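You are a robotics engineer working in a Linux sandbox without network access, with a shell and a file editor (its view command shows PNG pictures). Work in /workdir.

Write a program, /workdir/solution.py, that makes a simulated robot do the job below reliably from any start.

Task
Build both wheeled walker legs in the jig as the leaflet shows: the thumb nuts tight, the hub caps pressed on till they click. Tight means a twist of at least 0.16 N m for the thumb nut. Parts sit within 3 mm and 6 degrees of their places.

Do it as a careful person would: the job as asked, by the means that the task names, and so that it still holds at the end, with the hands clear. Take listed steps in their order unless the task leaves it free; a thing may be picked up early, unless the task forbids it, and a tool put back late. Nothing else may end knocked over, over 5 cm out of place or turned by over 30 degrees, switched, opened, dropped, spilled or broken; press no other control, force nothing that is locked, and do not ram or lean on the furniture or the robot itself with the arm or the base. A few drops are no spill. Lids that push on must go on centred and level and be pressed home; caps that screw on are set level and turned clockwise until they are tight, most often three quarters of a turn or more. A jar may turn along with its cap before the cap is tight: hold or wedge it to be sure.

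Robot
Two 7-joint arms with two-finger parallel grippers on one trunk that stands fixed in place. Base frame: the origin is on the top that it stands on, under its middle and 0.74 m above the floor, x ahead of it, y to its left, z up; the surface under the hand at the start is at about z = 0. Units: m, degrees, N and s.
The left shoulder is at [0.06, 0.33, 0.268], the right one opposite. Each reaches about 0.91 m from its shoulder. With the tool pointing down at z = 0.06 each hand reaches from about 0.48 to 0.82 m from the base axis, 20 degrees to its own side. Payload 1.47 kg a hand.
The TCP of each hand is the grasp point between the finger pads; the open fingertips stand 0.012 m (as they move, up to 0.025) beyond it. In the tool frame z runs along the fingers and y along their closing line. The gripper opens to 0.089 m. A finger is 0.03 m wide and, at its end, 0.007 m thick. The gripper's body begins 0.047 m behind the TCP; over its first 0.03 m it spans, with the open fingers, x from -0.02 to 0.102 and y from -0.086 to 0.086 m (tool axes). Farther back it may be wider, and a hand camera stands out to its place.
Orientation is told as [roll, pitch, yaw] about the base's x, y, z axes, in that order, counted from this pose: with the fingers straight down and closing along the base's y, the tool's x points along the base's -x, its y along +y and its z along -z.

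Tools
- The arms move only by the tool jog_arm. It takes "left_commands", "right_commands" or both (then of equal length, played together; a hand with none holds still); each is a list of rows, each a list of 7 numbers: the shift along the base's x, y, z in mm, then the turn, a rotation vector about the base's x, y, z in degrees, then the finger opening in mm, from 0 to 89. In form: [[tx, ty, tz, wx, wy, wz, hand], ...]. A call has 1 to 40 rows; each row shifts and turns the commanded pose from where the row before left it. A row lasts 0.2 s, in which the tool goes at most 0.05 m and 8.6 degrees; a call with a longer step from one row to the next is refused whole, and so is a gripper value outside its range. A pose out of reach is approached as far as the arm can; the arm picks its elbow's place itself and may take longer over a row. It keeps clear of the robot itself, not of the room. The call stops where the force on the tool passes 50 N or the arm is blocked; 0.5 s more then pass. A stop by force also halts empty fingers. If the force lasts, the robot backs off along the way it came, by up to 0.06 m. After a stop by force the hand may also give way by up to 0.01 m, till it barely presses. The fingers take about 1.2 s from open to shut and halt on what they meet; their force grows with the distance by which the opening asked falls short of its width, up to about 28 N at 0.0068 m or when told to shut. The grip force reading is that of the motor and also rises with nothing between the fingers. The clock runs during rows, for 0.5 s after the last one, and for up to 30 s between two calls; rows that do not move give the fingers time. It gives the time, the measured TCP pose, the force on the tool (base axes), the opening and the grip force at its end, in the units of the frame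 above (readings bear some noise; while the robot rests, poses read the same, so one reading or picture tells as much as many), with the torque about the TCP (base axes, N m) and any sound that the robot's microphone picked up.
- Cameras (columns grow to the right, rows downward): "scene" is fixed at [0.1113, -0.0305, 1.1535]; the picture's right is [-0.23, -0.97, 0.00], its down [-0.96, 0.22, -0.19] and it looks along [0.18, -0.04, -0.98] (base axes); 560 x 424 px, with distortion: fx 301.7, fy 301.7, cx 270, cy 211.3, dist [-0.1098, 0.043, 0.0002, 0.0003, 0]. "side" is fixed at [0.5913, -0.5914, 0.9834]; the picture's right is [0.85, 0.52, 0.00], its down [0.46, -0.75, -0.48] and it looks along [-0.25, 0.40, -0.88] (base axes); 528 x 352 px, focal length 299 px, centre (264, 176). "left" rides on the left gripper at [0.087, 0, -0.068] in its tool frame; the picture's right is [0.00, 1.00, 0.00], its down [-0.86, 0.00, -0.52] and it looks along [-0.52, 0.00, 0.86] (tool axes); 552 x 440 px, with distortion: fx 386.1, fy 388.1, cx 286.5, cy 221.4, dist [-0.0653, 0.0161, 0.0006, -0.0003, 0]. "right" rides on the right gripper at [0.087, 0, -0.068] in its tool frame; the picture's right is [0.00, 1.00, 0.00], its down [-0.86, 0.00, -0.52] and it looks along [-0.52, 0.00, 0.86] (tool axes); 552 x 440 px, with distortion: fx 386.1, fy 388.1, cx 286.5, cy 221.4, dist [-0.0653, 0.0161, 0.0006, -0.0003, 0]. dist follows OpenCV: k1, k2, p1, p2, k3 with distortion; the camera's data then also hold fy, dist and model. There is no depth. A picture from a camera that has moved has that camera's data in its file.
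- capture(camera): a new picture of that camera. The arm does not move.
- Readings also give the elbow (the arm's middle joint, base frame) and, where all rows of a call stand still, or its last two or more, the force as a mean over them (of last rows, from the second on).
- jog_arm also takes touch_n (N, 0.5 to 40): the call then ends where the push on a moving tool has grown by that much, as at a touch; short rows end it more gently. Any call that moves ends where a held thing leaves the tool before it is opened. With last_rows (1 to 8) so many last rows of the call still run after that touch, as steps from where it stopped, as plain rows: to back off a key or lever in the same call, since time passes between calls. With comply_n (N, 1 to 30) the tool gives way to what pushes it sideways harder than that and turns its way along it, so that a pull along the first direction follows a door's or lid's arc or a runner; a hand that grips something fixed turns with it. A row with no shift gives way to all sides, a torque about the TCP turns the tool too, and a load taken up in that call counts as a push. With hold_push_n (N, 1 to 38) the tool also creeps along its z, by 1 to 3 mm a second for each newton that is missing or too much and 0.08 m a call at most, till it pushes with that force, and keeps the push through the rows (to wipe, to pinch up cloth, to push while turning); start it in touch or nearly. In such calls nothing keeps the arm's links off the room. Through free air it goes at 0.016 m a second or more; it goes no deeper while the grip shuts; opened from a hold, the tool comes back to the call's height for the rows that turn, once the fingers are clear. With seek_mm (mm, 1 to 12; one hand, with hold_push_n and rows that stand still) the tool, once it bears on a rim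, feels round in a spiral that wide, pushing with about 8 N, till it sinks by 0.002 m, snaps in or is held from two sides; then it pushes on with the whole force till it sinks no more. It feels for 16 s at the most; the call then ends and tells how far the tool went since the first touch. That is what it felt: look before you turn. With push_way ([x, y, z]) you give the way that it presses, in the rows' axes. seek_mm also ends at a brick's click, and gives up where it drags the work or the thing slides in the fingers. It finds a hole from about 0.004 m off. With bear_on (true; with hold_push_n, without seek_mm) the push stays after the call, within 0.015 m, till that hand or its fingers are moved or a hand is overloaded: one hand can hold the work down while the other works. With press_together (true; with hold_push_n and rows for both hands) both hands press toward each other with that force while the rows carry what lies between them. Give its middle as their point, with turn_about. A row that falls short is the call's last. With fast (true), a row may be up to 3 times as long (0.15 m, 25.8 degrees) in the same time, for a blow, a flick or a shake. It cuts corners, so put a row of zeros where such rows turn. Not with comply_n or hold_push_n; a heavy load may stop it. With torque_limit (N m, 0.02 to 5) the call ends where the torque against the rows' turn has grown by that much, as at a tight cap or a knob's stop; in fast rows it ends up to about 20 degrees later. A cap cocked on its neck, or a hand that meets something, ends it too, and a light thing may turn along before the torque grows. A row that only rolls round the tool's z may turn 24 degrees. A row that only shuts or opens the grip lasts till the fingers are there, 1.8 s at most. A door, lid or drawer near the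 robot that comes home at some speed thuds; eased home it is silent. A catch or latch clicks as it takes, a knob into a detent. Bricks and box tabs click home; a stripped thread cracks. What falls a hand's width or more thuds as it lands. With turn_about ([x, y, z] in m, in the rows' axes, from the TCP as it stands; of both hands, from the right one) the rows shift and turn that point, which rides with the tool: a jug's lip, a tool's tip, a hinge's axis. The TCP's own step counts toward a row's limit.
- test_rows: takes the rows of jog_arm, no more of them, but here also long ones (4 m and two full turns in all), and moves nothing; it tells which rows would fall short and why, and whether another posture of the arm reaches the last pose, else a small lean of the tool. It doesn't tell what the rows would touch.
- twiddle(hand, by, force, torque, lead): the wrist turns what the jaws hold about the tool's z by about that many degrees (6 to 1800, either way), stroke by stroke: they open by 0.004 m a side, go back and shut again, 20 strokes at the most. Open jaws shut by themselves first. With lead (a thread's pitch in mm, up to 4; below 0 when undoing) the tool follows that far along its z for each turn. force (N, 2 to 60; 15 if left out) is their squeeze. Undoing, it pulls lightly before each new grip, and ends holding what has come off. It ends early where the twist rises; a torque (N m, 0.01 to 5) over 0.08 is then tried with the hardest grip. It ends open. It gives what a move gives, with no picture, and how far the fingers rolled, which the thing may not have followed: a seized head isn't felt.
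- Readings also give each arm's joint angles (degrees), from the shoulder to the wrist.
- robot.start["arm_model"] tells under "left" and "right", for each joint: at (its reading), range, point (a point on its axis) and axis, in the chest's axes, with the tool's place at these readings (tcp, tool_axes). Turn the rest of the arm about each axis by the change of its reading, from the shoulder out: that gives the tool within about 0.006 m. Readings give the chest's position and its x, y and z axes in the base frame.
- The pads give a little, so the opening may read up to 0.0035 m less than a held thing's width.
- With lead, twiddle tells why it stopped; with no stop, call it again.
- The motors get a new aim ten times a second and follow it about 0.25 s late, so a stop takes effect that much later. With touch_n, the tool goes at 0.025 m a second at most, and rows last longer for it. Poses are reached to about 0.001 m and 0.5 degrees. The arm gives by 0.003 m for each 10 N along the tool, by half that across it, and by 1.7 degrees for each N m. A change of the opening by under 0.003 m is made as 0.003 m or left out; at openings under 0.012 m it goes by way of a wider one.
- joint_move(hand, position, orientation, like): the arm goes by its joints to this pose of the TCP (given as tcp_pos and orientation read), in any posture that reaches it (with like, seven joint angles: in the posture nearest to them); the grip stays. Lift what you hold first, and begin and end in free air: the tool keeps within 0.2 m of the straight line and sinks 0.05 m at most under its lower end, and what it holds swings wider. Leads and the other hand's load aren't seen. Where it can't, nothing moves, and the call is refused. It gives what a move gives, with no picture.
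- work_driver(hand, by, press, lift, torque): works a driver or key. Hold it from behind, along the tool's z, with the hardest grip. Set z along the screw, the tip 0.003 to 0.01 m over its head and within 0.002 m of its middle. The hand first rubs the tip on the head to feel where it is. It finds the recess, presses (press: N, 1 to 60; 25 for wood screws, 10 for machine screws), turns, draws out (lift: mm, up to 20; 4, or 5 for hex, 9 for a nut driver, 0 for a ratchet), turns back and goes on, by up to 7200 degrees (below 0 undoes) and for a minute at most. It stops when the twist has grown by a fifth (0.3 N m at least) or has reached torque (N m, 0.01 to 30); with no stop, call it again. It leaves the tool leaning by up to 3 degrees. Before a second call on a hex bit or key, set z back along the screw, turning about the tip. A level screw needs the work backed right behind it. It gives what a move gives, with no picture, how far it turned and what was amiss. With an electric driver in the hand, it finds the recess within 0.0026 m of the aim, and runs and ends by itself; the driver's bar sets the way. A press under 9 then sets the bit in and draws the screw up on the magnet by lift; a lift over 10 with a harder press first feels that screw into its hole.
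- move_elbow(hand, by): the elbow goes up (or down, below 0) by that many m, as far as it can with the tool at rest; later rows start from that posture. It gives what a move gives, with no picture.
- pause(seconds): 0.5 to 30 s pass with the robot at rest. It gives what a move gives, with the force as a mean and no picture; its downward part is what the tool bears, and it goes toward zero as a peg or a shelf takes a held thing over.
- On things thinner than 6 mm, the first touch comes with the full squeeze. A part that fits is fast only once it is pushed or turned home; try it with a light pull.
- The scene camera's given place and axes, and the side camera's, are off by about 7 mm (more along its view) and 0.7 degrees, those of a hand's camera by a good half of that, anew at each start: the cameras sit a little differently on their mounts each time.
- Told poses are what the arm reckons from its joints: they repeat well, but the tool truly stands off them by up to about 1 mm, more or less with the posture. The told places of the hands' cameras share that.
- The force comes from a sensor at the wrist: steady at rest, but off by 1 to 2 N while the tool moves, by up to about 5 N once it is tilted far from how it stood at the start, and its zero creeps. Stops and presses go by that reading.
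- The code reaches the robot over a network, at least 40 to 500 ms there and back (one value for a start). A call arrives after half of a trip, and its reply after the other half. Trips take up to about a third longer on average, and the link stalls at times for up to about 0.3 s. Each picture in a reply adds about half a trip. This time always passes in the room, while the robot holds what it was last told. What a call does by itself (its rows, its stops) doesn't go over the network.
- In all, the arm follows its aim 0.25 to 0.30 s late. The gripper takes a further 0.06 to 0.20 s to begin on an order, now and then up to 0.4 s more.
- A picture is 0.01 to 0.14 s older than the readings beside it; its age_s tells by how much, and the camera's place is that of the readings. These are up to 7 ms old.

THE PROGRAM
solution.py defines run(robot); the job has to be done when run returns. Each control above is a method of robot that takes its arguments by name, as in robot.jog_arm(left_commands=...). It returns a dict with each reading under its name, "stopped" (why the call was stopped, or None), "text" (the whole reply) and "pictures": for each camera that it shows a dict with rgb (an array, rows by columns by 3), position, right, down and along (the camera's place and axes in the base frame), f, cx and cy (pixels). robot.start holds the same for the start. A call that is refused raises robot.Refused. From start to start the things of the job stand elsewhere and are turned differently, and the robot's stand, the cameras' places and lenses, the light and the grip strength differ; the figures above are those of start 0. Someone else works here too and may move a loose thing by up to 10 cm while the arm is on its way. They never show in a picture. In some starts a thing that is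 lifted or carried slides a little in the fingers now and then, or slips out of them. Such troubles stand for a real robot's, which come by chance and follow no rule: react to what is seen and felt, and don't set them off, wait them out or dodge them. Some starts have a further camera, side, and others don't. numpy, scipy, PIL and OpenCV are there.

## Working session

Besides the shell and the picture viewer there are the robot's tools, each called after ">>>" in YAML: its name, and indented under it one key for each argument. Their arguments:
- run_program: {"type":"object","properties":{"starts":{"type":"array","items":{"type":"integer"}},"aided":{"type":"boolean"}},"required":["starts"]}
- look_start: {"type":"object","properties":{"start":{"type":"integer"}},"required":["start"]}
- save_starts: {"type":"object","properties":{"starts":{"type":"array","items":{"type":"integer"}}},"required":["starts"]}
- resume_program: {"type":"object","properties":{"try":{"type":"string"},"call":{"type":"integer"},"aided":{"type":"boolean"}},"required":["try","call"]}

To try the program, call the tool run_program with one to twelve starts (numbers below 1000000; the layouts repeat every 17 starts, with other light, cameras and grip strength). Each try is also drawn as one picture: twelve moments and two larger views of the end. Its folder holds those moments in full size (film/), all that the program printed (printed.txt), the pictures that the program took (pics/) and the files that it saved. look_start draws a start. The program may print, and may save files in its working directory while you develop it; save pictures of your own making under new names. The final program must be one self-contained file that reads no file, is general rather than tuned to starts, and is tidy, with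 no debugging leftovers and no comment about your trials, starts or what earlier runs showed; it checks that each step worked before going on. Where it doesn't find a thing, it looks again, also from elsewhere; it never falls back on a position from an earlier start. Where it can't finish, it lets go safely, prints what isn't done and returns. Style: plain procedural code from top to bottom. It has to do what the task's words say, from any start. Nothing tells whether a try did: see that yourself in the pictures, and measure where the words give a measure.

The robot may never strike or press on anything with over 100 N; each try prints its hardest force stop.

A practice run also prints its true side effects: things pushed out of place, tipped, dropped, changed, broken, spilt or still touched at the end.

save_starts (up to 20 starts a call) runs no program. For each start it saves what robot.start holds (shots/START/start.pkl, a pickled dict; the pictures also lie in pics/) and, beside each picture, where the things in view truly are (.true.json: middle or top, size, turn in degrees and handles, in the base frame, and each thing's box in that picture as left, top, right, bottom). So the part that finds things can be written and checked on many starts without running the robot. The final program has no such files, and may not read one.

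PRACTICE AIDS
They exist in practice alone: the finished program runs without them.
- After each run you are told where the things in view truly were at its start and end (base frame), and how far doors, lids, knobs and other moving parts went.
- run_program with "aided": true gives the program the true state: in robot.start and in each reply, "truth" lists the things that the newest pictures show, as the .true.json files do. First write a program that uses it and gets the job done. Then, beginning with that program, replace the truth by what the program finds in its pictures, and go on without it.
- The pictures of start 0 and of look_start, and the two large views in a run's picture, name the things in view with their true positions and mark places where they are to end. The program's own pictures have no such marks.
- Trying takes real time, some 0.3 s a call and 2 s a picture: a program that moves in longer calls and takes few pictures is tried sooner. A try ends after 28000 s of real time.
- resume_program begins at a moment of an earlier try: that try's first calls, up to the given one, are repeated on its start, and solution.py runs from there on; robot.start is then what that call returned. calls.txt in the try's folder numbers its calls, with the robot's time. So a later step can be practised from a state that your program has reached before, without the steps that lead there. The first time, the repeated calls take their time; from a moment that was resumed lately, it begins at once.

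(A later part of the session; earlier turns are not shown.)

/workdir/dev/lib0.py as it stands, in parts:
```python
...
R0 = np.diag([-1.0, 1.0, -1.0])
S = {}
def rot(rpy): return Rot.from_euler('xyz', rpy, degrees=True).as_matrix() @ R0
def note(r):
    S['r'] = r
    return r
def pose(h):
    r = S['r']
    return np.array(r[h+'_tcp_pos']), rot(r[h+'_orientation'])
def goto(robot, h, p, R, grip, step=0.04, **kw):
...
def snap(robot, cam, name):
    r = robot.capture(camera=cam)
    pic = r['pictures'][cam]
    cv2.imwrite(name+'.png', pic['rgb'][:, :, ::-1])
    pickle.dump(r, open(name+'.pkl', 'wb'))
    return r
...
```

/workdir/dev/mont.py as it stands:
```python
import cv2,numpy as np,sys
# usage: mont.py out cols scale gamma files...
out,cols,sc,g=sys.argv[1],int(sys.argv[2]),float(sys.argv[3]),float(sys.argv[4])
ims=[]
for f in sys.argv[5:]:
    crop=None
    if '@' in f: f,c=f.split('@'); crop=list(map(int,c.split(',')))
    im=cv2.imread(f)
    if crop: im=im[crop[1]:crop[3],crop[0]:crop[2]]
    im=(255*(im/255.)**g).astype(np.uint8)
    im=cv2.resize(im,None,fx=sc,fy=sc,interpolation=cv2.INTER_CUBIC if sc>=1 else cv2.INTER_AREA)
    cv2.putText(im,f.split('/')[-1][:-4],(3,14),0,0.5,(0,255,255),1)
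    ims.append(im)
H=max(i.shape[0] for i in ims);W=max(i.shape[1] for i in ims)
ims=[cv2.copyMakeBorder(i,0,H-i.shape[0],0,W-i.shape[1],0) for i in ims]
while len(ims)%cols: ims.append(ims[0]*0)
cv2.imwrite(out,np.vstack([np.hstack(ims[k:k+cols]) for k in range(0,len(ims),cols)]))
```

View /workdir/pics/a.png

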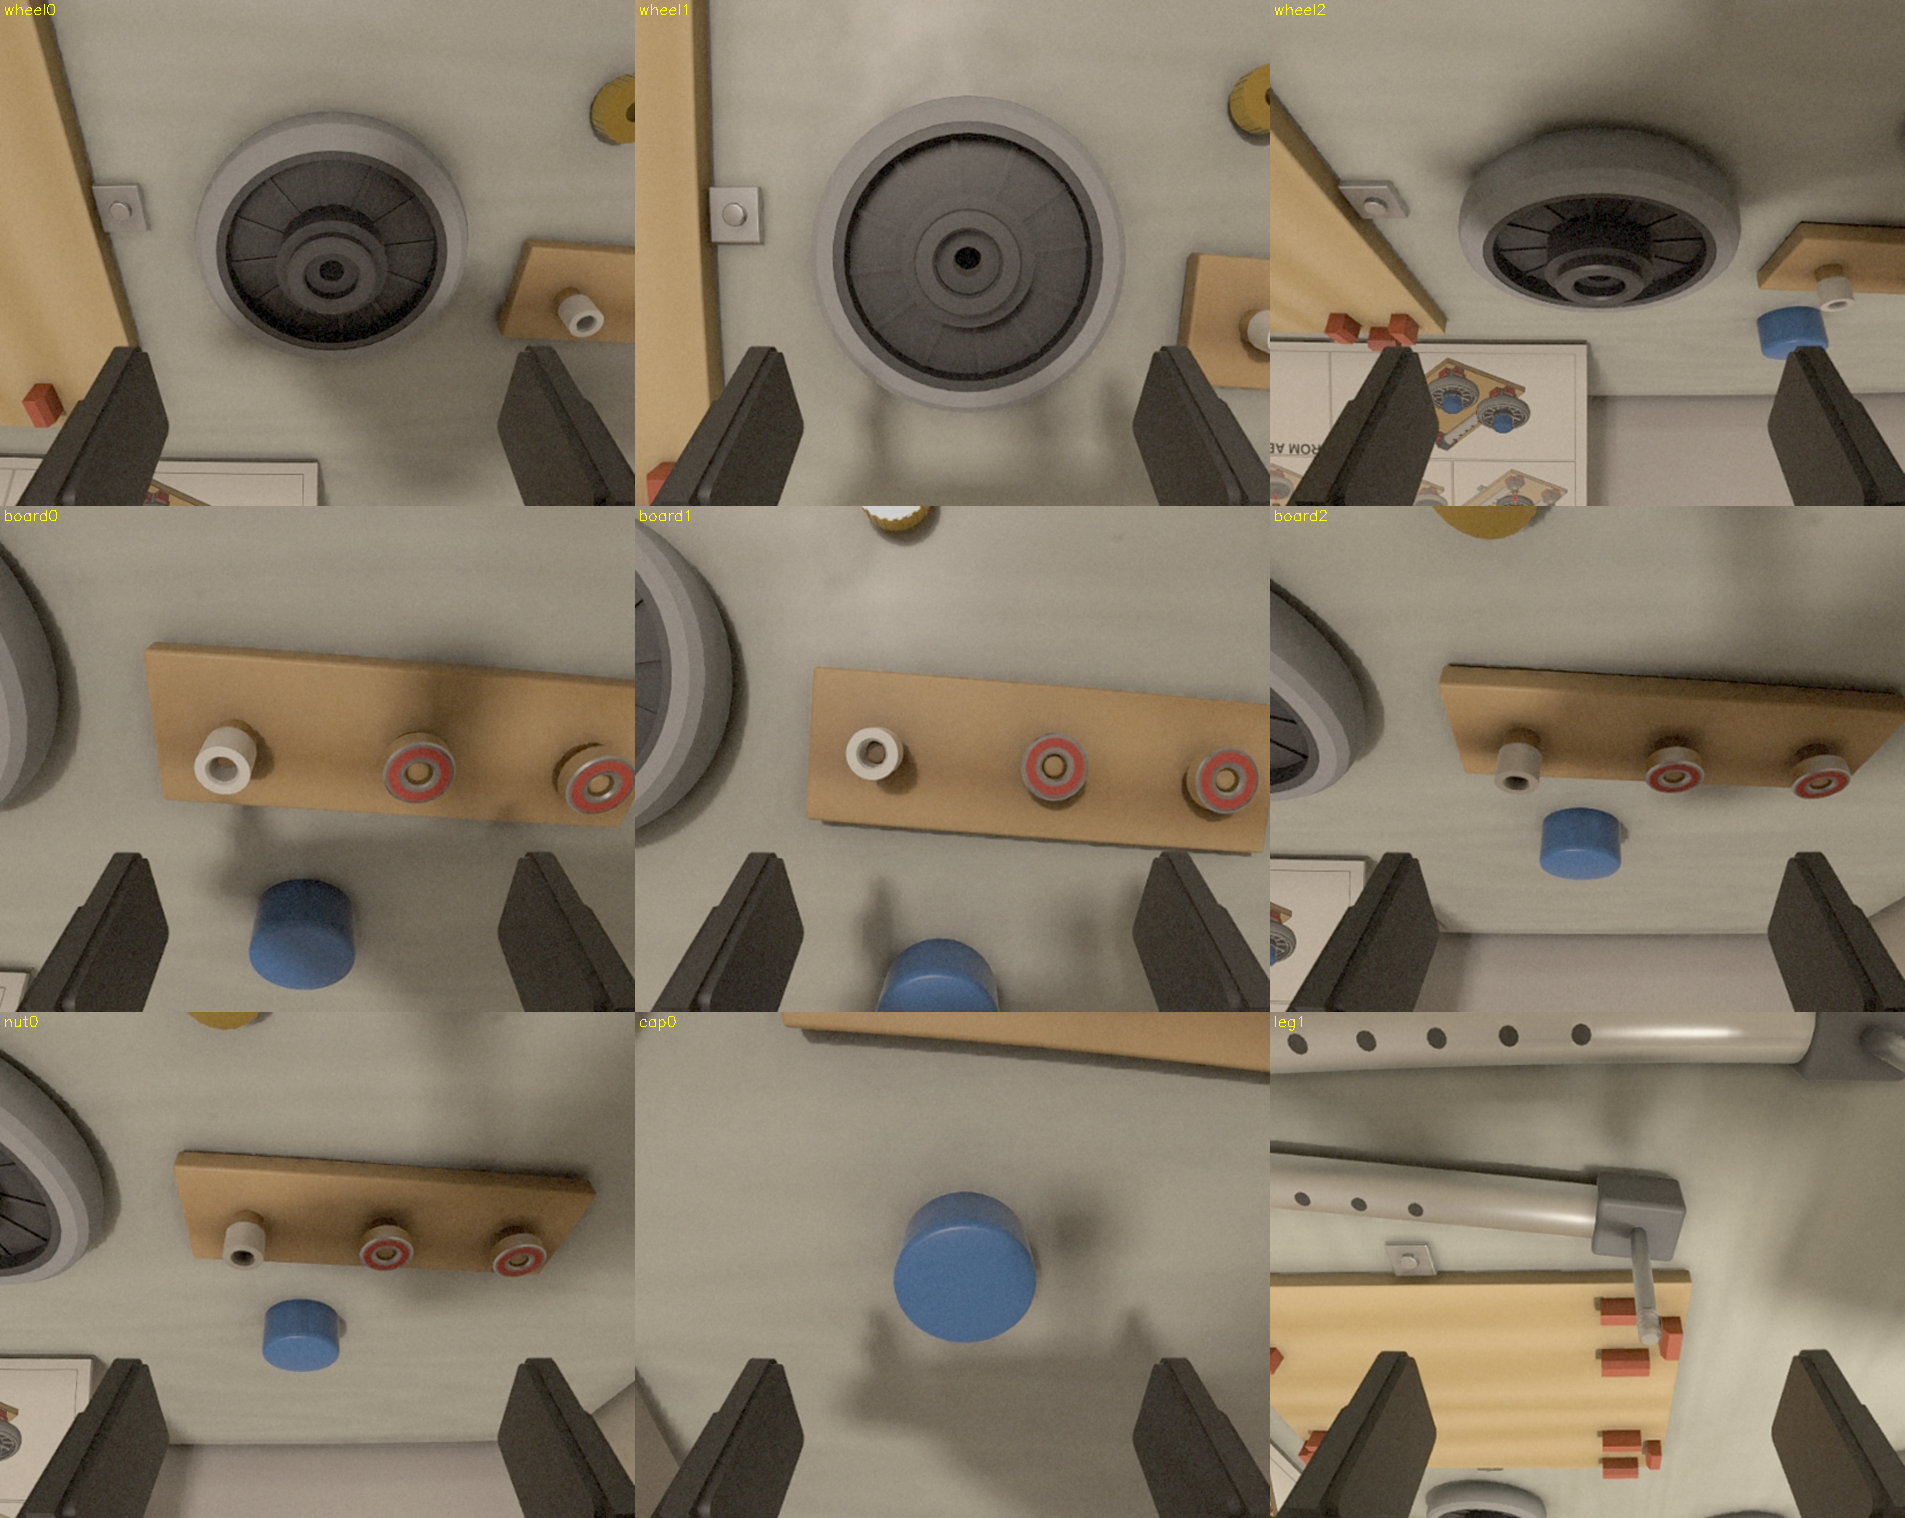

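View /workdir/pics/b.png

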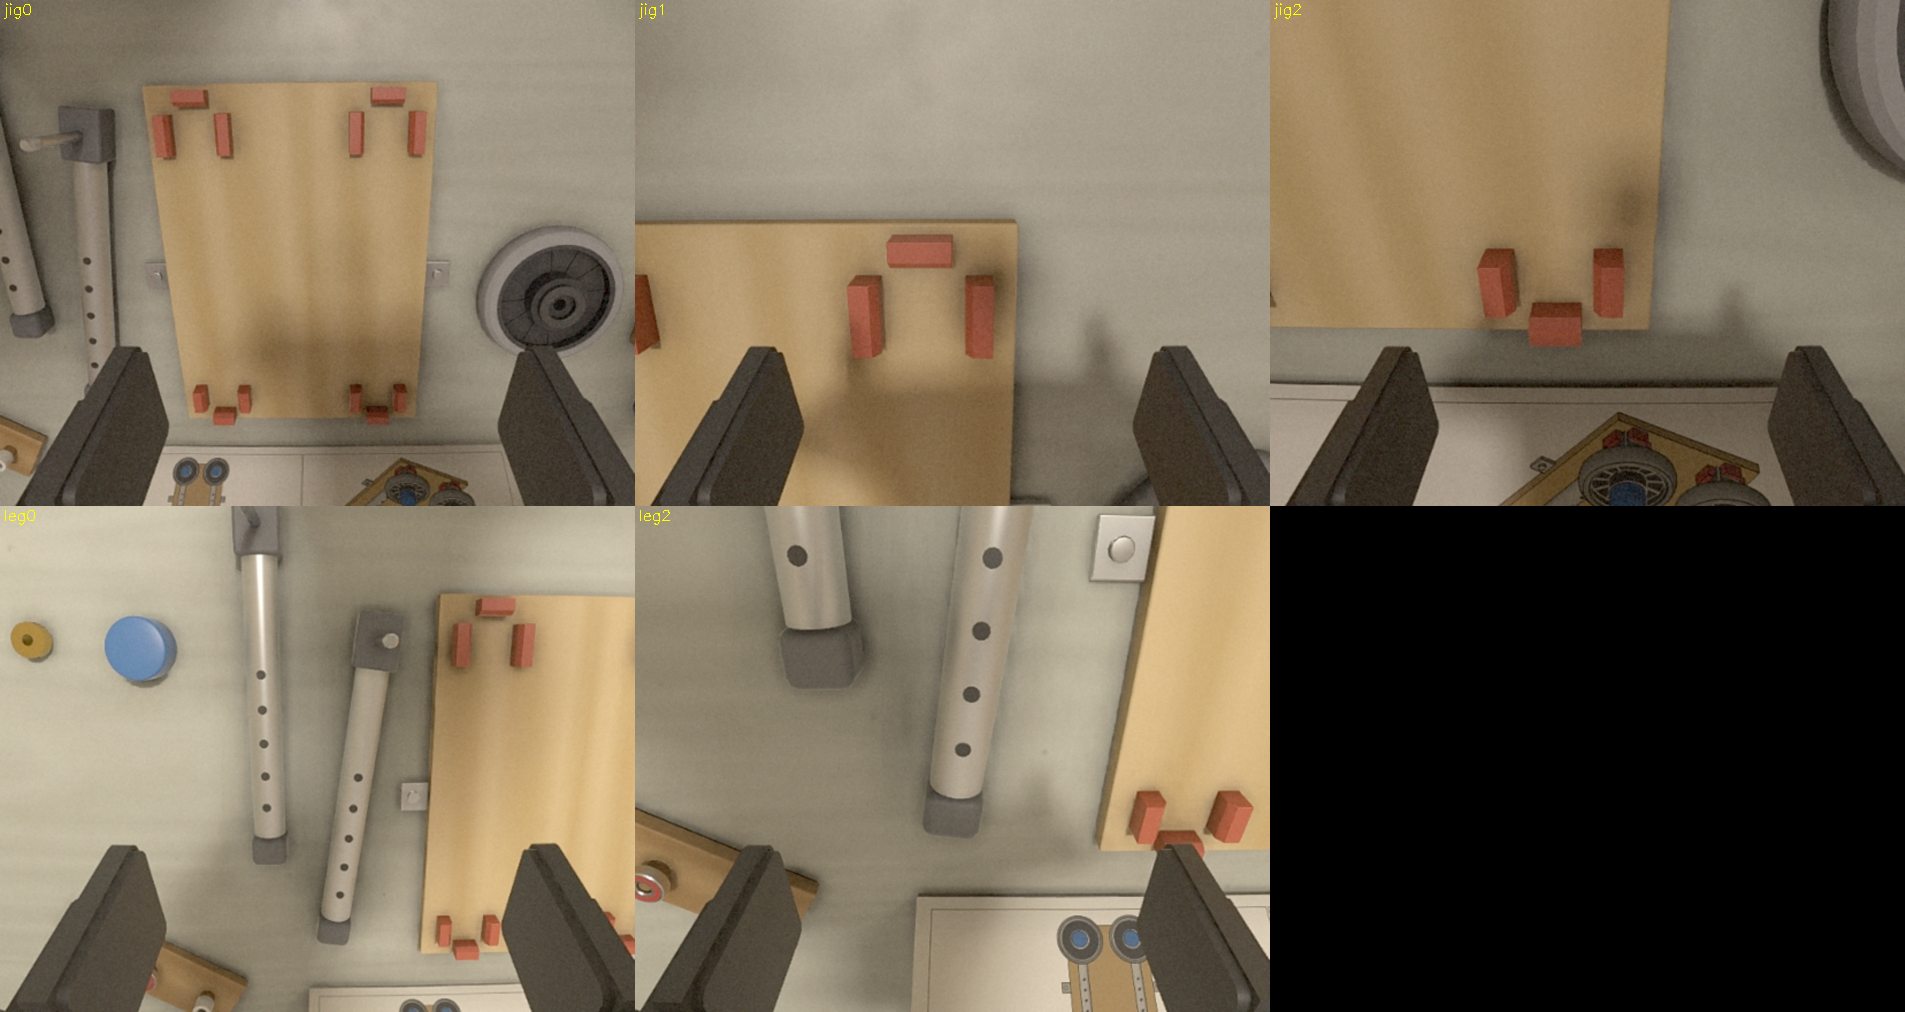

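```bash
cd /workdir; cat > dev/geo.py <<'EOF'
import numpy as np, cv2, pickle, json
def project(pic,P):
    P=np.asarray(P,float)-pic['position']
    z=P@pic['along']; x=P@pic['right']/z; y=P@pic['down']/z
    k=pic.get('dist',np.zeros(5)); r2=x*x+y*y
    g=1+k[0]*r2+k[1]*r2*r2+k[4]*r2**3
    xd=x*g+2*k[2]*x*y+k[3]*(r2+2*x*x); yd=y*g+k[2]*(r2+2*y*y)+2*k[3]*x*y
    uv=np.stack([pic['f']*xd+pic['cx'],pic.get('fy',pic['f'])*yd+pic['cy']],-1)
    uv[z<=0]=-1e4
    return uv
def ortho(pic,c,yaw,w,h,res,z=0):
    a=np.radians(yaw); ex=np.array([np.cos(a),np.sin(a),0]); ey=np.array([-np.sin(a),np.cos(a),0])
    j,i=np.meshgrid(np.arange(int(w/res)),np.arange(int(h/res)))
    P=np.array([c[0],c[1],z])+(h/2-i*res)[...,None]*ex+(w/2-j*res)[...,None]*ey
    uv=project(pic,P).astype(np.float32)
    return cv2.remap(np.ascontiguousarray(pic['rgb'][:,:,::-1]),uv[...,0],uv[...,1],cv2.INTER_CUBIC)
def start(s): return pickle.load(open(f'/workdir/shots/{s}/start.pkl','rb'))
def truth(s): return json.load(open(f'/workdir/shots/{s}/pics/000_scene.true.json'))['things']
EOF
cat > dev/t1.py <<'EOF'
from geo import *
ims=[]
for s in [0,2,3,6,7,8,10,13,16]:
    st=start(s); L=[t for t in truth(s) if 'leaflet' in t['name']][0]
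    yaw=L['yaw']+90; a=np.radians(yaw)
    c=np.array(L['centre'][:2])-0.3*np.array([np.cos(a),np.sin(a)])
    im=ortho(st['pictures']['scene'],c,yaw,1.6,1.2,0.0025)
    for y in np.arange(-0.7,0.71,0.1):
        j=int((0.8-y)/0.0025); cv2.line(im,(j,0),(j,479 if abs(abs(y)-0.6)<0.01 or abs(y)<0.01 else 10),(0,255,0),1)
    for x in np.arange(-0.5,0.51,0.1):
        j=int((0.6-x)/0.0025); cv2.line(im,(0,j),(639 if abs(abs(x)-0.4)<0.01 or abs(x)<0.01 else 10,j),(0,255,0),1)
    cv2.putText(im,str(s),(20,30),0,0.8,(0,255,255),2)
    ims.append(im)
cv2.imwrite('/workdir/pics/a.png',np.vstack([np.hstack(ims[k:k+3]) for k in (0,3,6)]))
EOF
cd dev; python3 t1.py
```

```text
(no output)
```

View /workdir/pics/a.png

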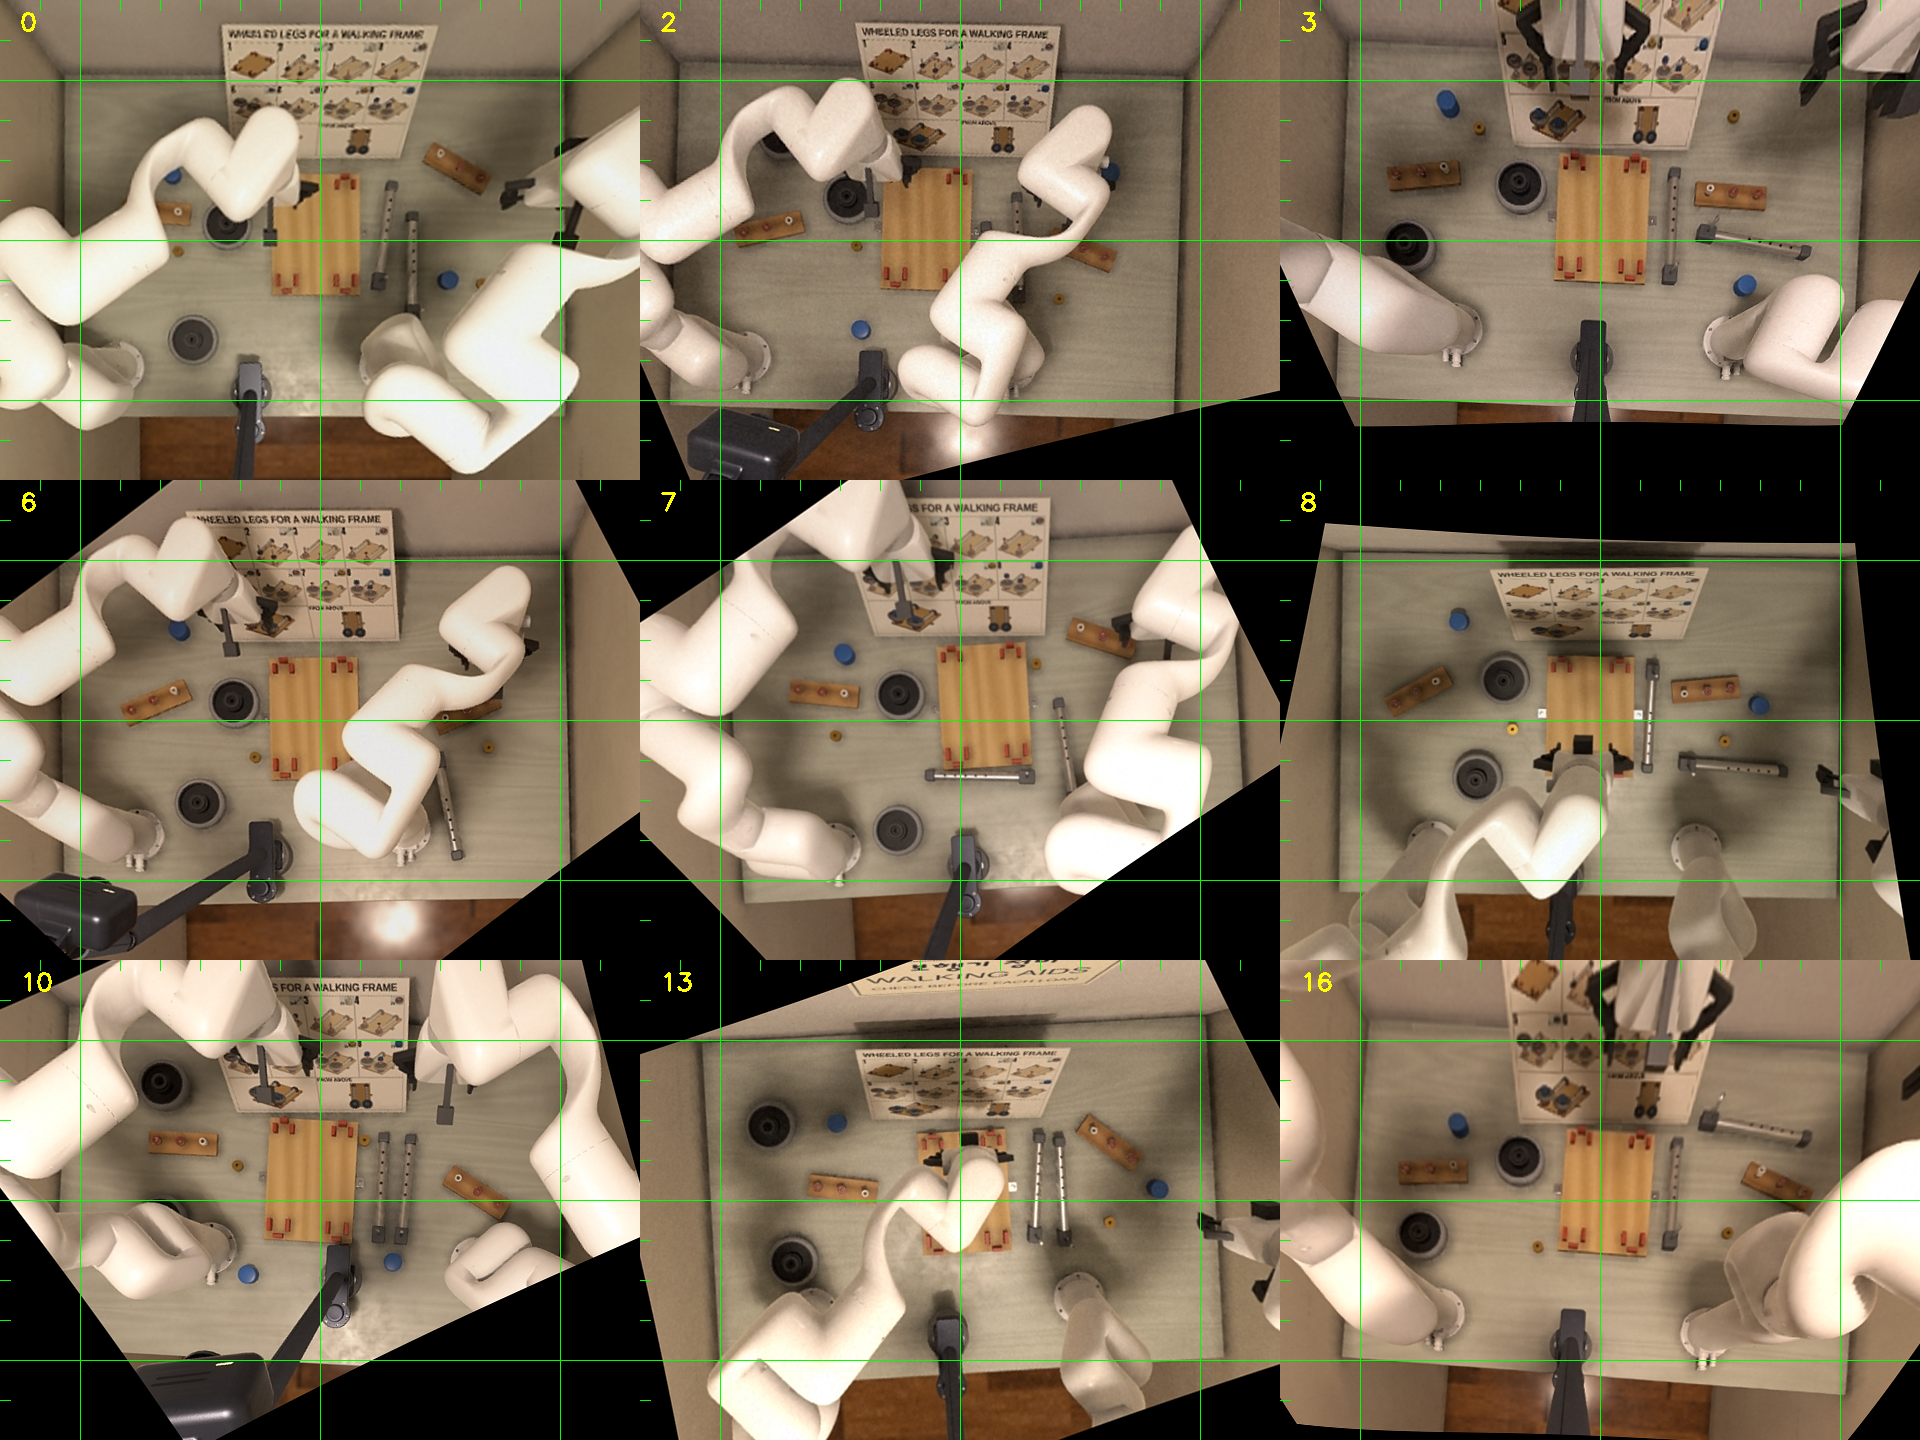

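```bash
cd /workdir
cat > dev/t2.py <<'EOF'
from geo import *
from scipy.spatial.transform import Rotation as Rot
def Rz(a): c,s=np.cos(a),np.sin(a); return np.array([[c,-s,0],[s,c,0],[0,0,1]])
def Ry(a): c,s=np.cos(a),np.sin(a); return np.array([[c,0,s],[0,1,0],[-s,0,c]])
def frames(h,q):
    s=-1 if h=='left' else 1
    q=np.radians(q)*np.array([s,1,s,1,s,1,s])
    p=np.array([0.06,-0.33*s,0.268]); F=[]
    R=Rz(q[0]); F.append((p,R))
    R=R@Ry(q[1]); F.append((p,R))
    p=p+R@[0,0,0.293]; R=R@Rz(q[2]); F.append((p,R))
    p=p+R@[0.0525,0,0]; R=R@Ry(q[3]); F.append((p,R))
    p=p+R@[-0.0775,0,0.3425]; R=R@Rz(q[4]); F.append((p,R))
    R=R@Ry(q[5]); F.append((p,R))
    p=p+R@[-0.076,0,0.097]; R=R@Rz(q[6]); F.append((p,R))
    return F
if __name__=='__main__':
  np.set_printoptions(precision=4,suppress=True)
  for s in (0,5):
    st=start(s)
    for h in ('left','right'):
        m=st['arm_model'][h]; F=frames(h,m['at'])
        print(h, np.array([np.abs(F[i][0]-[0,0,0.268]-m['point'][i]).max() for i in range(7)]))
        p,R=F[-1]
        print(R.T@(np.array(m['tcp'])+[0,0,0.268]-p), R.T@(st[h+'_tcp_pos']-p)); print(R.T@np.array(m['tool_axes']).T)
EOF
cd dev; python3 t2.py
```

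```text
left [0.     0.     0.     0.0001 0.0001 0.0001 0.0001]
[ 0.     -0.      0.1498] [-0.0001 -0.0001  0.1499]
[[-1.     -0.     -0.0001]
 [ 0.     -1.      0.    ]
 [-0.0001  0.      1.    ]]
right [0.     0.     0.     0.0001 0.     0.     0.0001]
[-0.      0.      0.1498] [0.0002 0.     0.15  ]
[[-1.      0.     -0.0002]
 [-0.     -1.     -0.0001]
 [-0.0002 -0.0001  1.    ]]
left [0.     0.     0.     0.0001 0.0001 0.0001 0.0001]
[ 0.0001 -0.      0.1497] [ 0.0002 -0.      0.1497]
[[-1.      0.      0.0001]
 [-0.     -1.      0.0001]
 [ 0.0001  0.0001  1.    ]]
right [0.     0.     0.     0.     0.0001 0.0001 0.    ]
[0.     0.     0.1498] [ 0.0001 -0.0002  0.1497]
[[-1.      0.0001  0.    ]
 [-0.0001 -1.      0.    ]
 [ 0.      0.      1.    ]]
```

```bash
cd /workdir; cat > dev/kin.py <<'EOF'
import numpy as np
from scipy.spatial.transform import Rotation
SIGNS = {"left": np.array([-1, 1, -1, 1, -1, 1, -1.0]), "right": np.ones(7)}
SHOULDER = {"left": np.array([0.06, 0.33, 0.268]), "right": np.array([0.06, -0.33, 0.268])}
LINK_STEP = np.array([[0, 0, 0], [0, 0, 0], [0, 0, 0.293], [0.0525, 0, 0], [-0.0775, 0, 0.3425], [0, 0, 0], [-0.076, 0, 0.097]])
LOW = np.array([-175, -116, -175, -3, -175, -95, -175.0])
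HIGH = np.array([175, 118, 175, 181, 175, 178, 175.0])
def link_frames(hand, joints):
    q = np.radians(np.atleast_2d(joints)) * SIGNS[hand]
    n = len(q)
    p, R = np.tile(SHOULDER[hand], (n, 1)), np.tile(np.eye(3), (n, 1, 1))
    P, Rs = np.empty((n, 8, 3)), np.empty((n, 8, 3, 3))
    for i in range(7):
        p = p + R @ LINK_STEP[i]
        c, s = np.cos(q[:, i, None]), np.sin(q[:, i, None])
        x, y, z = R[:, :, 0], R[:, :, 1], R[:, :, 2]
        R = np.stack([c * x - s * z, y, s * x + c * z] if i % 2 else [c * x + s * y, c * y - s * x, z], 2)
        P[:, i], Rs[:, i] = p, R
    P[:, 7], Rs[:, 7] = p + 0.1498 * R[:, :, 2], R * [-1, -1, 1]
    return P, Rs
def jacobian(hand, P, Rs):
    axes = np.stack([Rs[:, i, :, 1 if i % 2 else 2] for i in range(7)], 1) * SIGNS[hand][:, None]
    return np.concatenate([np.cross(axes, P[:, 7:] - P[:, :7]), 0.25 * axes], 2).transpose(0, 2, 1)
def solve_joints(hand, p, R, seeds, rounds=40):
    q = np.array(np.atleast_2d(seeds), float)
    for k in range(rounds + 1):
        P, Rs = link_frames(hand, q)
        err = np.hstack([p - P[:, 7], 0.25 * Rotation.from_matrix(R @ Rs[:, 7].transpose(0, 2, 1)).as_rotvec()])
        size = np.linalg.norm(err, axis=1)
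        if k == rounds or size.max() < 1e-5: break
        J = jacobian(hand, P, Rs)
        step = (J.transpose(0, 2, 1) @ np.linalg.solve(J @ J.transpose(0, 2, 1) + (1e-6 + 0.05 * size[:, None, None] ** 2) * np.eye(6), err[:, :, None]))[:, :, 0]
        q = q + np.degrees(step)
        q[:, ::2] = (q[:, ::2] + 180) % 360 - 180
        q[:, 1::2] = np.clip(q[:, 1::2], LOW[1::2], HIGH[1::2])
    return q, (size < 2e-4) & (q >= LOW).all(1) & (q <= HIGH).all(1)
EOF
cat dev/lib0.py dev/kin.py > solution.py; cat >> solution.py <<'EOF'
def rpy(R): return [float(v) for v in Rot.from_matrix(R@R0).as_euler('xyz',degrees=True)]
def jm(robot,h,q):
    P,Rs=link_frames(h,q)
    t=S['r']['clock']
    try:
        r=note(robot.joint_move(hand=h,position=[float(v) for v in P[0,7]],orientation=rpy(Rs[0,7]),like=[float(v) for v in q]))
    except robot.Refused as e:
        print('REFUSED',np.round(q),e); return False
    print('jm',np.round(q,1),'->',r[h+'_joint angles'],'dp',np.round((r[h+'_tcp_pos']-P[0,7])*1000,1),'dt',round(r['clock']-t,1),r['stopped'],[ (k,r[k]) for k in r if k not in robot.start and 'allow' not in k])
    return True
def run(robot):
    note(robot.start)
    np.set_printoptions(suppress=True,linewidth=200)
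    rng=np.random.default_rng(0)
    goto(robot,'left',[0.45,0.25,0.3],rot([0,0,0]),89)
    n=0
    for k in range(22):
        p=np.array([rng.uniform(0.3,0.5),rng.uniform(-0.45,-0.15),rng.uniform(0.3,0.45)])
        R=rot([rng.uniform(-30,30),rng.uniform(-30,30),rng.uniform(-90,90)])
        q,ok=solve_joints('right',p,R,rng.uniform(LOW,HIGH,(200,7)))
        P,Rs=link_frames('right',q)
        ok&=(P[:,3,2]>0.45)&(P[:,3,1]>-0.5)&(P[:,3,1]<-0.15)&(np.abs(q[:,::2]).max(1)<160)&(np.abs(q[:,2])<80)&(np.abs(q[:,4])<100)
        if not ok.any(): continue
        q=q[ok][0]
        if not jm(robot,'right',q): continue
        for c in ('scene','side'):
            pic=robot.capture(camera=c)['pictures'][c]
            pickle.dump((pic,S['r']['left_joint angles'],S['r']['right_joint angles']),open('v%02d_%s.pkl'%(n,c),'wb'))
        n+=1
        if k<10:
            for rows in ([[0,0,0,0,0,0,89]]*5,[[0,0,-20,0,0,0,89]]*4,[[0,0,20,0,0,0,89]]*4):
                q0=np.array(S['r']['right_joint angles'])
                r=note(robot.jog_arm(right_commands=rows))
                p1,R1=pose('right')
                qq,_=solve_joints('right',p1,R1,q0)
                print('   jog',rows[0][2],r['right_joint angles'],'drift',np.round(r['right_joint angles']-qq[0],1),r['stopped'])
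EOF
```

```text
(no output)
```

>>> run_program:
  starts: [2]

```text
start 2: the program ran to its end; ended at 172 s after 94 calls; force stops 0; side effects: none; picture: runs/004_start2/film.png
truly, at the start (base frame, m): walker leg middle [0.275, -0.268, 0.045], turned -85.0 degrees; spacer middle [0.394, 0.225, 0.026], turned -75.0 degrees; ball bearing middle [0.379, 0.281, 0.024], turned -75.0 degrees; walker wheel middle [0.611, 0.251, 0.018], turned -85.0 degrees; ball bearing middle [0.363, 0.336, 0.024], turned -75.0 degrees; walker leg middle [0.349, -0.337, 0.045], turned -87.0 degrees; spacer middle [0.37, -0.442, 0.026], turned -110.0 degrees; ball bearing middle [0.351, -0.496, 0.024], turned -110.0 degrees; walker wheel middle [0.457, 0.085, 0.018], turned 74.0 degrees; ball bearing middle [0.331, -0.55, 0.024], turned -110.0 degrees; thumb nut middle [0.344, 0.063, 0.006], turned 25.0 degrees; hub cap middle [0.135, 0.044, 0.013], turned -81.0 degrees; thumb nut middle [0.226, -0.443, 0.006], turned 61.0 degrees; hub cap middle [0.54, -0.559, 0.013], turned -159.0 degrees; right parts board middle [0.351, -0.496, 0.013], turned -110.0 degrees; walker leaflet middle [0.672, -0.191, 0.133], turned -89.0 degrees
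truly, at the end (base frame, m): walker leg middle [0.275, -0.268, 0.045], turned -85.0 degrees; spacer middle [0.394, 0.225, 0.026], turned -75.0 degrees; ball bearing middle [0.379, 0.281, 0.024], turned -75.0 degrees; walker wheel middle [0.611, 0.251, 0.018], turned -85.0 degrees; ball bearing middle [0.363, 0.336, 0.024], turned -75.0 degrees; walker leg middle [0.349, -0.337, 0.045], turned -87.0 degrees; spacer middle [0.37, -0.442, 0.026], turned -110.0 degrees; ball bearing middle [0.351, -0.496, 0.024], turned -110.0 degrees; walker wheel middle [0.457, 0.085, 0.018], turned 74.0 degrees; ball bearing middle [0.331, -0.55, 0.024], turned -110.0 degrees; thumb nut middle [0.344, 0.063, 0.006], turned 25.0 degrees; hub cap middle [0.135, 0.044, 0.013], turned -81.0 degrees; thumb nut middle [0.226, -0.443, 0.006], turned 61.0 degrees; hub cap middle [0.54, -0.559, 0.013], turned -159.0 degrees; left parts board middle [0.379, 0.281, 0.013], turned -75.0 degrees; right parts board middle [0.351, -0.496, 0.013], turned -110.0 degrees
41.8, 127.0, -12.4, 58.4, -153.6] drift [-0.2  0.1  0.1  0.   0.1 -0.1 -0.1] None
jm [-109.2  -40.6   77.7   78.5   33.6  142.7  119.8] -> [-109.1, -40.7, 77.6, 78.6, 33.6, 142.7, 119.7] dp [-0.1  0.2 -0.3] dt 6.6 None []
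   jog 0 [-109.1, -40.7, 77.5, 78.6, 33.6, 142.7, 119.7] drift [ 0.1 -0.  -0.1  0.  -0.   0.   0. ] None
   jog -20 [-102.5, -46.6, 76.5, 94.7, 35.4, 132.0, 115.9] drift [-0.1 -0.3 -0.1 -0.   0.1  0.1 -0.3] None
   jog 20 [-108.9, -40.5, 77.7, 78.6, 33.5, 142.6, 119.9] drift [ 0.1  0.1  0.1  0.  -0.1  0.   0.1] None
jm [  54.9  -21.9  -14.   109.   -29.4   92.6 -147.6] -> [54.1, -21.9, -13.4, 109.1, -29.1, 92.3, -147.8] dp [0.3 0.1 0.1] dt 6.4 None []
   jog 0 [54.0, -21.9, -13.4, 109.1, -29.1, 92.3, -147.8] drift [-0.1  0.   0.1  0.  -0.   0.   0. ] None
   jog -20 [53.1, -24.3, -14.3, 123.7, -30.4, 80.9, -143.0] drift [-0.5 -0.   0.4  0.   0.1 -0.2 -0.2] None
   jog 20 [52.9, -22.0, -12.5, 109.4, -28.7, 92.1, -148.0] drift [-0.5  0.1  0.5 -0.1  0.2 -0.  -0.1] None
jm [-22.4 -19.3  36.7 113.8  22.5 108.4 136.2] -> [-21.8, -18.9, 36.3, 113.7, 22.3, 108.3, 136.5] dp [ 0.2 -0.1 -0.2] dt 6.8 None []
jm [-91.6 -36.9  49.3  96.3  39.9 123.6 144.3] -> [-88.9, -35.1, 48.9, 96.5, 38.6, 122.2, 146.1] dp [ 0.3  0.6 -0.1] dt 4.0 None []
jm [  23.8  -54.1  -27.4  149.1  -46.6   59.7 -155.9] -> [23.4, -53.7, -27.2, 149.0, -46.1, 59.5, -156.2] dp [ 0.5 -0.  -0.3] dt 8.5 None []
jm [ 114.2  -39.4  -72.5  105.3  -24.    94.  -141.8] -> [113.9, -38.6, -72.7, 105.4, -23.4, 93.6, -142.4] dp [ 0.3  0.7 -0.2] dt 4.4 None []
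jm [-10.6 -35.4  14.3 113.4  -5.1 104.5 153.4] -> [-10.1, -35.3, 14.1, 113.3, -5.3, 104.5, 153.6] dp [0.1 0.2 0.1] dt 8.4 None []
jm [  2.3  -8.3  -3.  111.4  25.5  78.9 110. ] -> [-1.4, -8.2, 0.5, 111.2, 25.9, 79.2, 109.6] dp [-0.1  0.2 -0.3] dt 3.6 None []
jm [ -71.5  -40.9   21.2  124.    35.2  110.3 -142.6] -> [-65.0, -39.8, 17.7, 124.5, 33.4, 107.8, -139.6] dp [-0.   0.1  0.1] dt 7.5 None []
jm [ -27.2    8.3    8.8   76.4    6.7  110.6 -128.7] -> [-33.1, 8.4, 15.4, 76.6, 6.0, 110.6, -127.8] dp [-0.8 -0.6 -0. ] dt 4.4 None []
jm [ -29.7  -46.8   16.4  145.4   36.5   75.9 -131.8] -> [-26.1, -45.8, 14.0, 145.5, 34.5, 74.5, -130.0] dp [-0.   0.2  0.2] dt 4.8 None []
jm [  38.8  -34.    -5.2  116.8  -10.4   98.7 -102.5] -> [38.8, -34.0, -5.3, 116.7, -10.4, 98.7, -102.2] dp [0.3 0.1 0.5] dt 4.0 None []
jm [ -64.3  -29.    48.2  119.7   10.6   90.9 -157.7] -> [-58.7, -26.4, 44.6, 119.9, 8.0, 90.2, -154.9] dp [ 0.1  0.4 -0.4] dt 4.6 None []
```

```bash
cd /workdir; head -36 runs/004_start2/printed.txt | cut -c1-200; cat > dev/t3.py <<'EOF'
from geo import *
from kin import *
import glob
np.set_printoptions(precision=3,suppress=True)
for cam in ('scene','side'):
    D=[pickle.load(open(f,'rb')) for f in sorted(glob.glob(f'/workdir/runs/004_start2/v*_{cam}.pkl'))]
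    print(len(D),D[0][0]['position'],D[0][0]['f'])
    if cam=='scene': A=[d[0]['rgb'][:,:,::-1] for d in D[:6]]
    else: B=[cv2.resize(d[0]['rgb'][:,:,::-1],(560,424)) for d in D[:6]]
cv2.imwrite('/workdir/pics/a.png',np.vstack([np.hstack(A[:3]),np.hstack(B[:3])]))
EOF
cd dev; python3 t3.py
```

```text
jm [-37.8 -50.4  36.7 148.9   8.3  47.4  91.1] -> [-37.6, -50.3, 36.6, 149.0, 8.0, 47.3, 91.5] dp [ 0.3  0.3 -0.4] dt 2.4 None []
   jog 0 [-37.6, -50.3, 36.5, 148.9, 7.9, 47.4, 91.4] drift [-0.  0. -0.  0. -0.  0.  0.] None
   jog -20 [-38.0, -46.5, 43.9, 159.0, 9.7, 33.5, 96.1] drift [ 0.1  0.1 -0.1 -0.1 -0.3  0.   0.1] None
   jog 20 [-37.3, -50.3, 36.3, 149.0, 7.8, 47.4, 91.6] drift [ 0.1 -0.  -0.   0.  -0.1 -0.1  0.2] None
jm [ 37.4   0.1 -25.9  99.9   7.1 101.1 109.5] -> [33.1, 0.3, -21.6, 99.7, 7.1, 101.3, 109.5] dp [0.1 0.4 0.2] dt 2.7 None []
   jog 0 [33.1, 0.3, -21.6, 99.7, 7.1, 101.3, 109.5] drift [ 0.  -0.   0.   0.  -0.  -0.   0.1] None
   jog -20 [32.4, 1.4, -20.9, 111.7, 7.4, 88.5, 107.8] drift [-0.7 -0.1  0.7  0.1 -0.1 -0.   0. ] None
   jog 20 [31.8, 0.1, -20.3, 99.9, 7.1, 101.1, 109.5] drift [-0.7 -0.   0.6 -0.   0.1 -0.1  0. ] None
jm [ 68.1 -38.6 -38.3 125.  -16.9  63.1 138.6] -> [71.0, -39.9, -40.0, 124.7, -19.1, 63.8, 140.4] dp [0.3 0.3 0.2] dt 2.0 None []
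   jog 0 [70.9, -39.9, -40.0, 124.8, -19.1, 63.8, 140.3] drift [-0.   0.1  0.   0.   0.1  0.  -0.1] None
   jog -20 [69.4, -40.4, -44.5, 137.3, -22.4, 51.4, 140.1] drift [ 0.   0.   0.  -0.1  0.   0.  -0.1] None
   jog 20 [71.0, -40.1, -40.0, 124.8, -19.2, 63.9, 140.4] drift [ 0.1 -0.1 -0.1  0.  -0.1 -0.1  0. ] None
jm [ 39.6 -17.8  -3.8 120.4 -17.2 103.3 138.3] -> [38.4, -18.0, -2.9, 120.5, -17.0, 103.0, 138.3] dp [-0.2 -0.1  0.1] dt 2.0 None []
   jog 0 [38.4, -17.9, -2.9, 120.5, -17.0, 103.1, 138.3] drift [ 0.  -0.   0.   0.1 -0.  -0.   0. ] None
   jog -20 [37.3, -15.9, -2.7, 131.7, -16.8, 90.2, 141.2] drift [-1.  -0.   0.9  0.   0.2 -0.2 -0.3] None
   jog 20 [36.4, -18.0, -1.2, 120.6, -16.6, 102.8, 137.8] drift [-1.   0.   0.8 -0.   0.2 -0.1 -0.3] None
jm [-46.2  -4.4  39.9  87.2   7.9  98.4 159. ] -> [-41.1, -4.1, 35.4, 87.1, 7.3, 98.5, 159.4] dp [-0.   0.1  0.3] dt 2.9 None []
   jog 0 [-41.1, -4.2, 35.3, 87.3, 7.5, 98.4, 159.2] drift [ 0.1 -0.  -0.   0.  -0.   0.1 -0.1] None
   jog -20 [-40.4, -8.1, 34.0, 104.1, 9.6, 85.1, 156.4] drift [ 1.   0.1 -0.9  0.1 -0.1 -0.1  0. ] None
   jog 20 [-39.6, -4.1, 33.9, 87.3, 7.4, 98.3, 159.3] drift [ 0.8  0.1 -0.7 -0.1 -0.1  0.1  0.1] None
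jm [-21.8 -22.   16.4 124.8 -13.4  86.5 149.9] -> [-22.2, -22.2, 16.6, 124.9, -13.2, 86.4, 150.1] dp [-0.4  0.2  0.3] dt 2.0 None []
   jog 0 [-22.2, -22.2, 16.6, 124.9, -13.2, 86.4, 150.0] drift [-0.   0.1 -0.  -0.   0.   0.  -0. ] None
   jog -20 [-22.2, -19.9, 17.4, 136.0, -14.1, 73.7, 153.8] drift [-0.1 -0.   0.1 -0.   0.  -0.  -0. ] None
   jog 20 [-22.4, -22.4, 16.8, 125.1, -13.1, 86.3, 149.5] drift [-0.1  0.   0.1  0.   0.   0.  -0. ] None
jm [-22.5 -41.2  11.  119.2  17.4 105.4 146.7] -> [-23.3, -41.6, 11.4, 119.3, 17.6, 105.4, 146.3] dp [-0.3 -0.1  0.5] dt 1.8 None []
   jog 0 [-23.3, -41.4, 11.3, 119.3, 17.7, 105.4, 146.2] drift [-0.   0.1 -0.  -0.   0.  -0.  -0. ] None
   jog -20 [-23.2, -46.4, 13.2, 135.3, 19.2, 94.6, 143.6] drift [-0.4 -0.   0.2  0.   0.1  0.  -0.2] None
   jog 20 [-24.0, -41.6, 11.7, 119.3, 17.9, 105.5, 145.9] drift [-0.3 -0.   0.2 -0.   0.1  0.  -0.2] None
jm [  30.3  -28.2  -41.7  127.   -12.4   58.3 -153.5] -> [30.7, -28.0, -42.1, 126.8, -12.2, 58.6, -153.8] dp [ 0.3  0.2 -0.3] dt 7.1 None []
   jog 0 [30.6, -28.0, -42.0, 126.8, -12.2, 58.6, -153.7] drift [-0.1  0.   0.1  0.  -0.   0.   0. ] None
   jog -20 [31.5, -24.6, -47.1, 137.2, -12.2, 44.8, -155.9] drift [-0.1  0.1  0.1 -0.  -0.  -0.   0. ] None
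   jog 20 [30.4, -28.2, -41.8, 127.0, -12.4, 58.4, -153.6] drift [-0.2  0.1  0.1  0.   0.1 -0.1 -0.1] None
jm [-109.2  -40.6   77.7   78.5   33.6  142.7  119.8] -> [-109.1, -40.7, 77.6, 78.6, 33.6, 142.7, 119.7] dp [-0.1  0.2 -0.3] dt 6.6 None []
   jog 0 [-109.1, -40.7, 77.5, 78.6, 33.6, 142.7, 119.7] drift [ 0.1 -0.  -0.1  0.  -0.   0.   0. ] None
   jog -20 [-102.5, -46.6, 76.5, 94.7, 35.4, 132.0, 115.9] drift [-0.1 -0.3 -0.1 -0.   0.1  0.1 -0.3] None
   jog 20 [-108.9, -40.5, 77.7, 78.6, 33.5, 142.6, 119.9] drift [ 0.1  0.1  0.1  0.  -0.1  0.   0.1] None
21 [-0.08  -0.274  1.468] 518.0
21 [ 0.653 -0.263  1.138] 411.0
```

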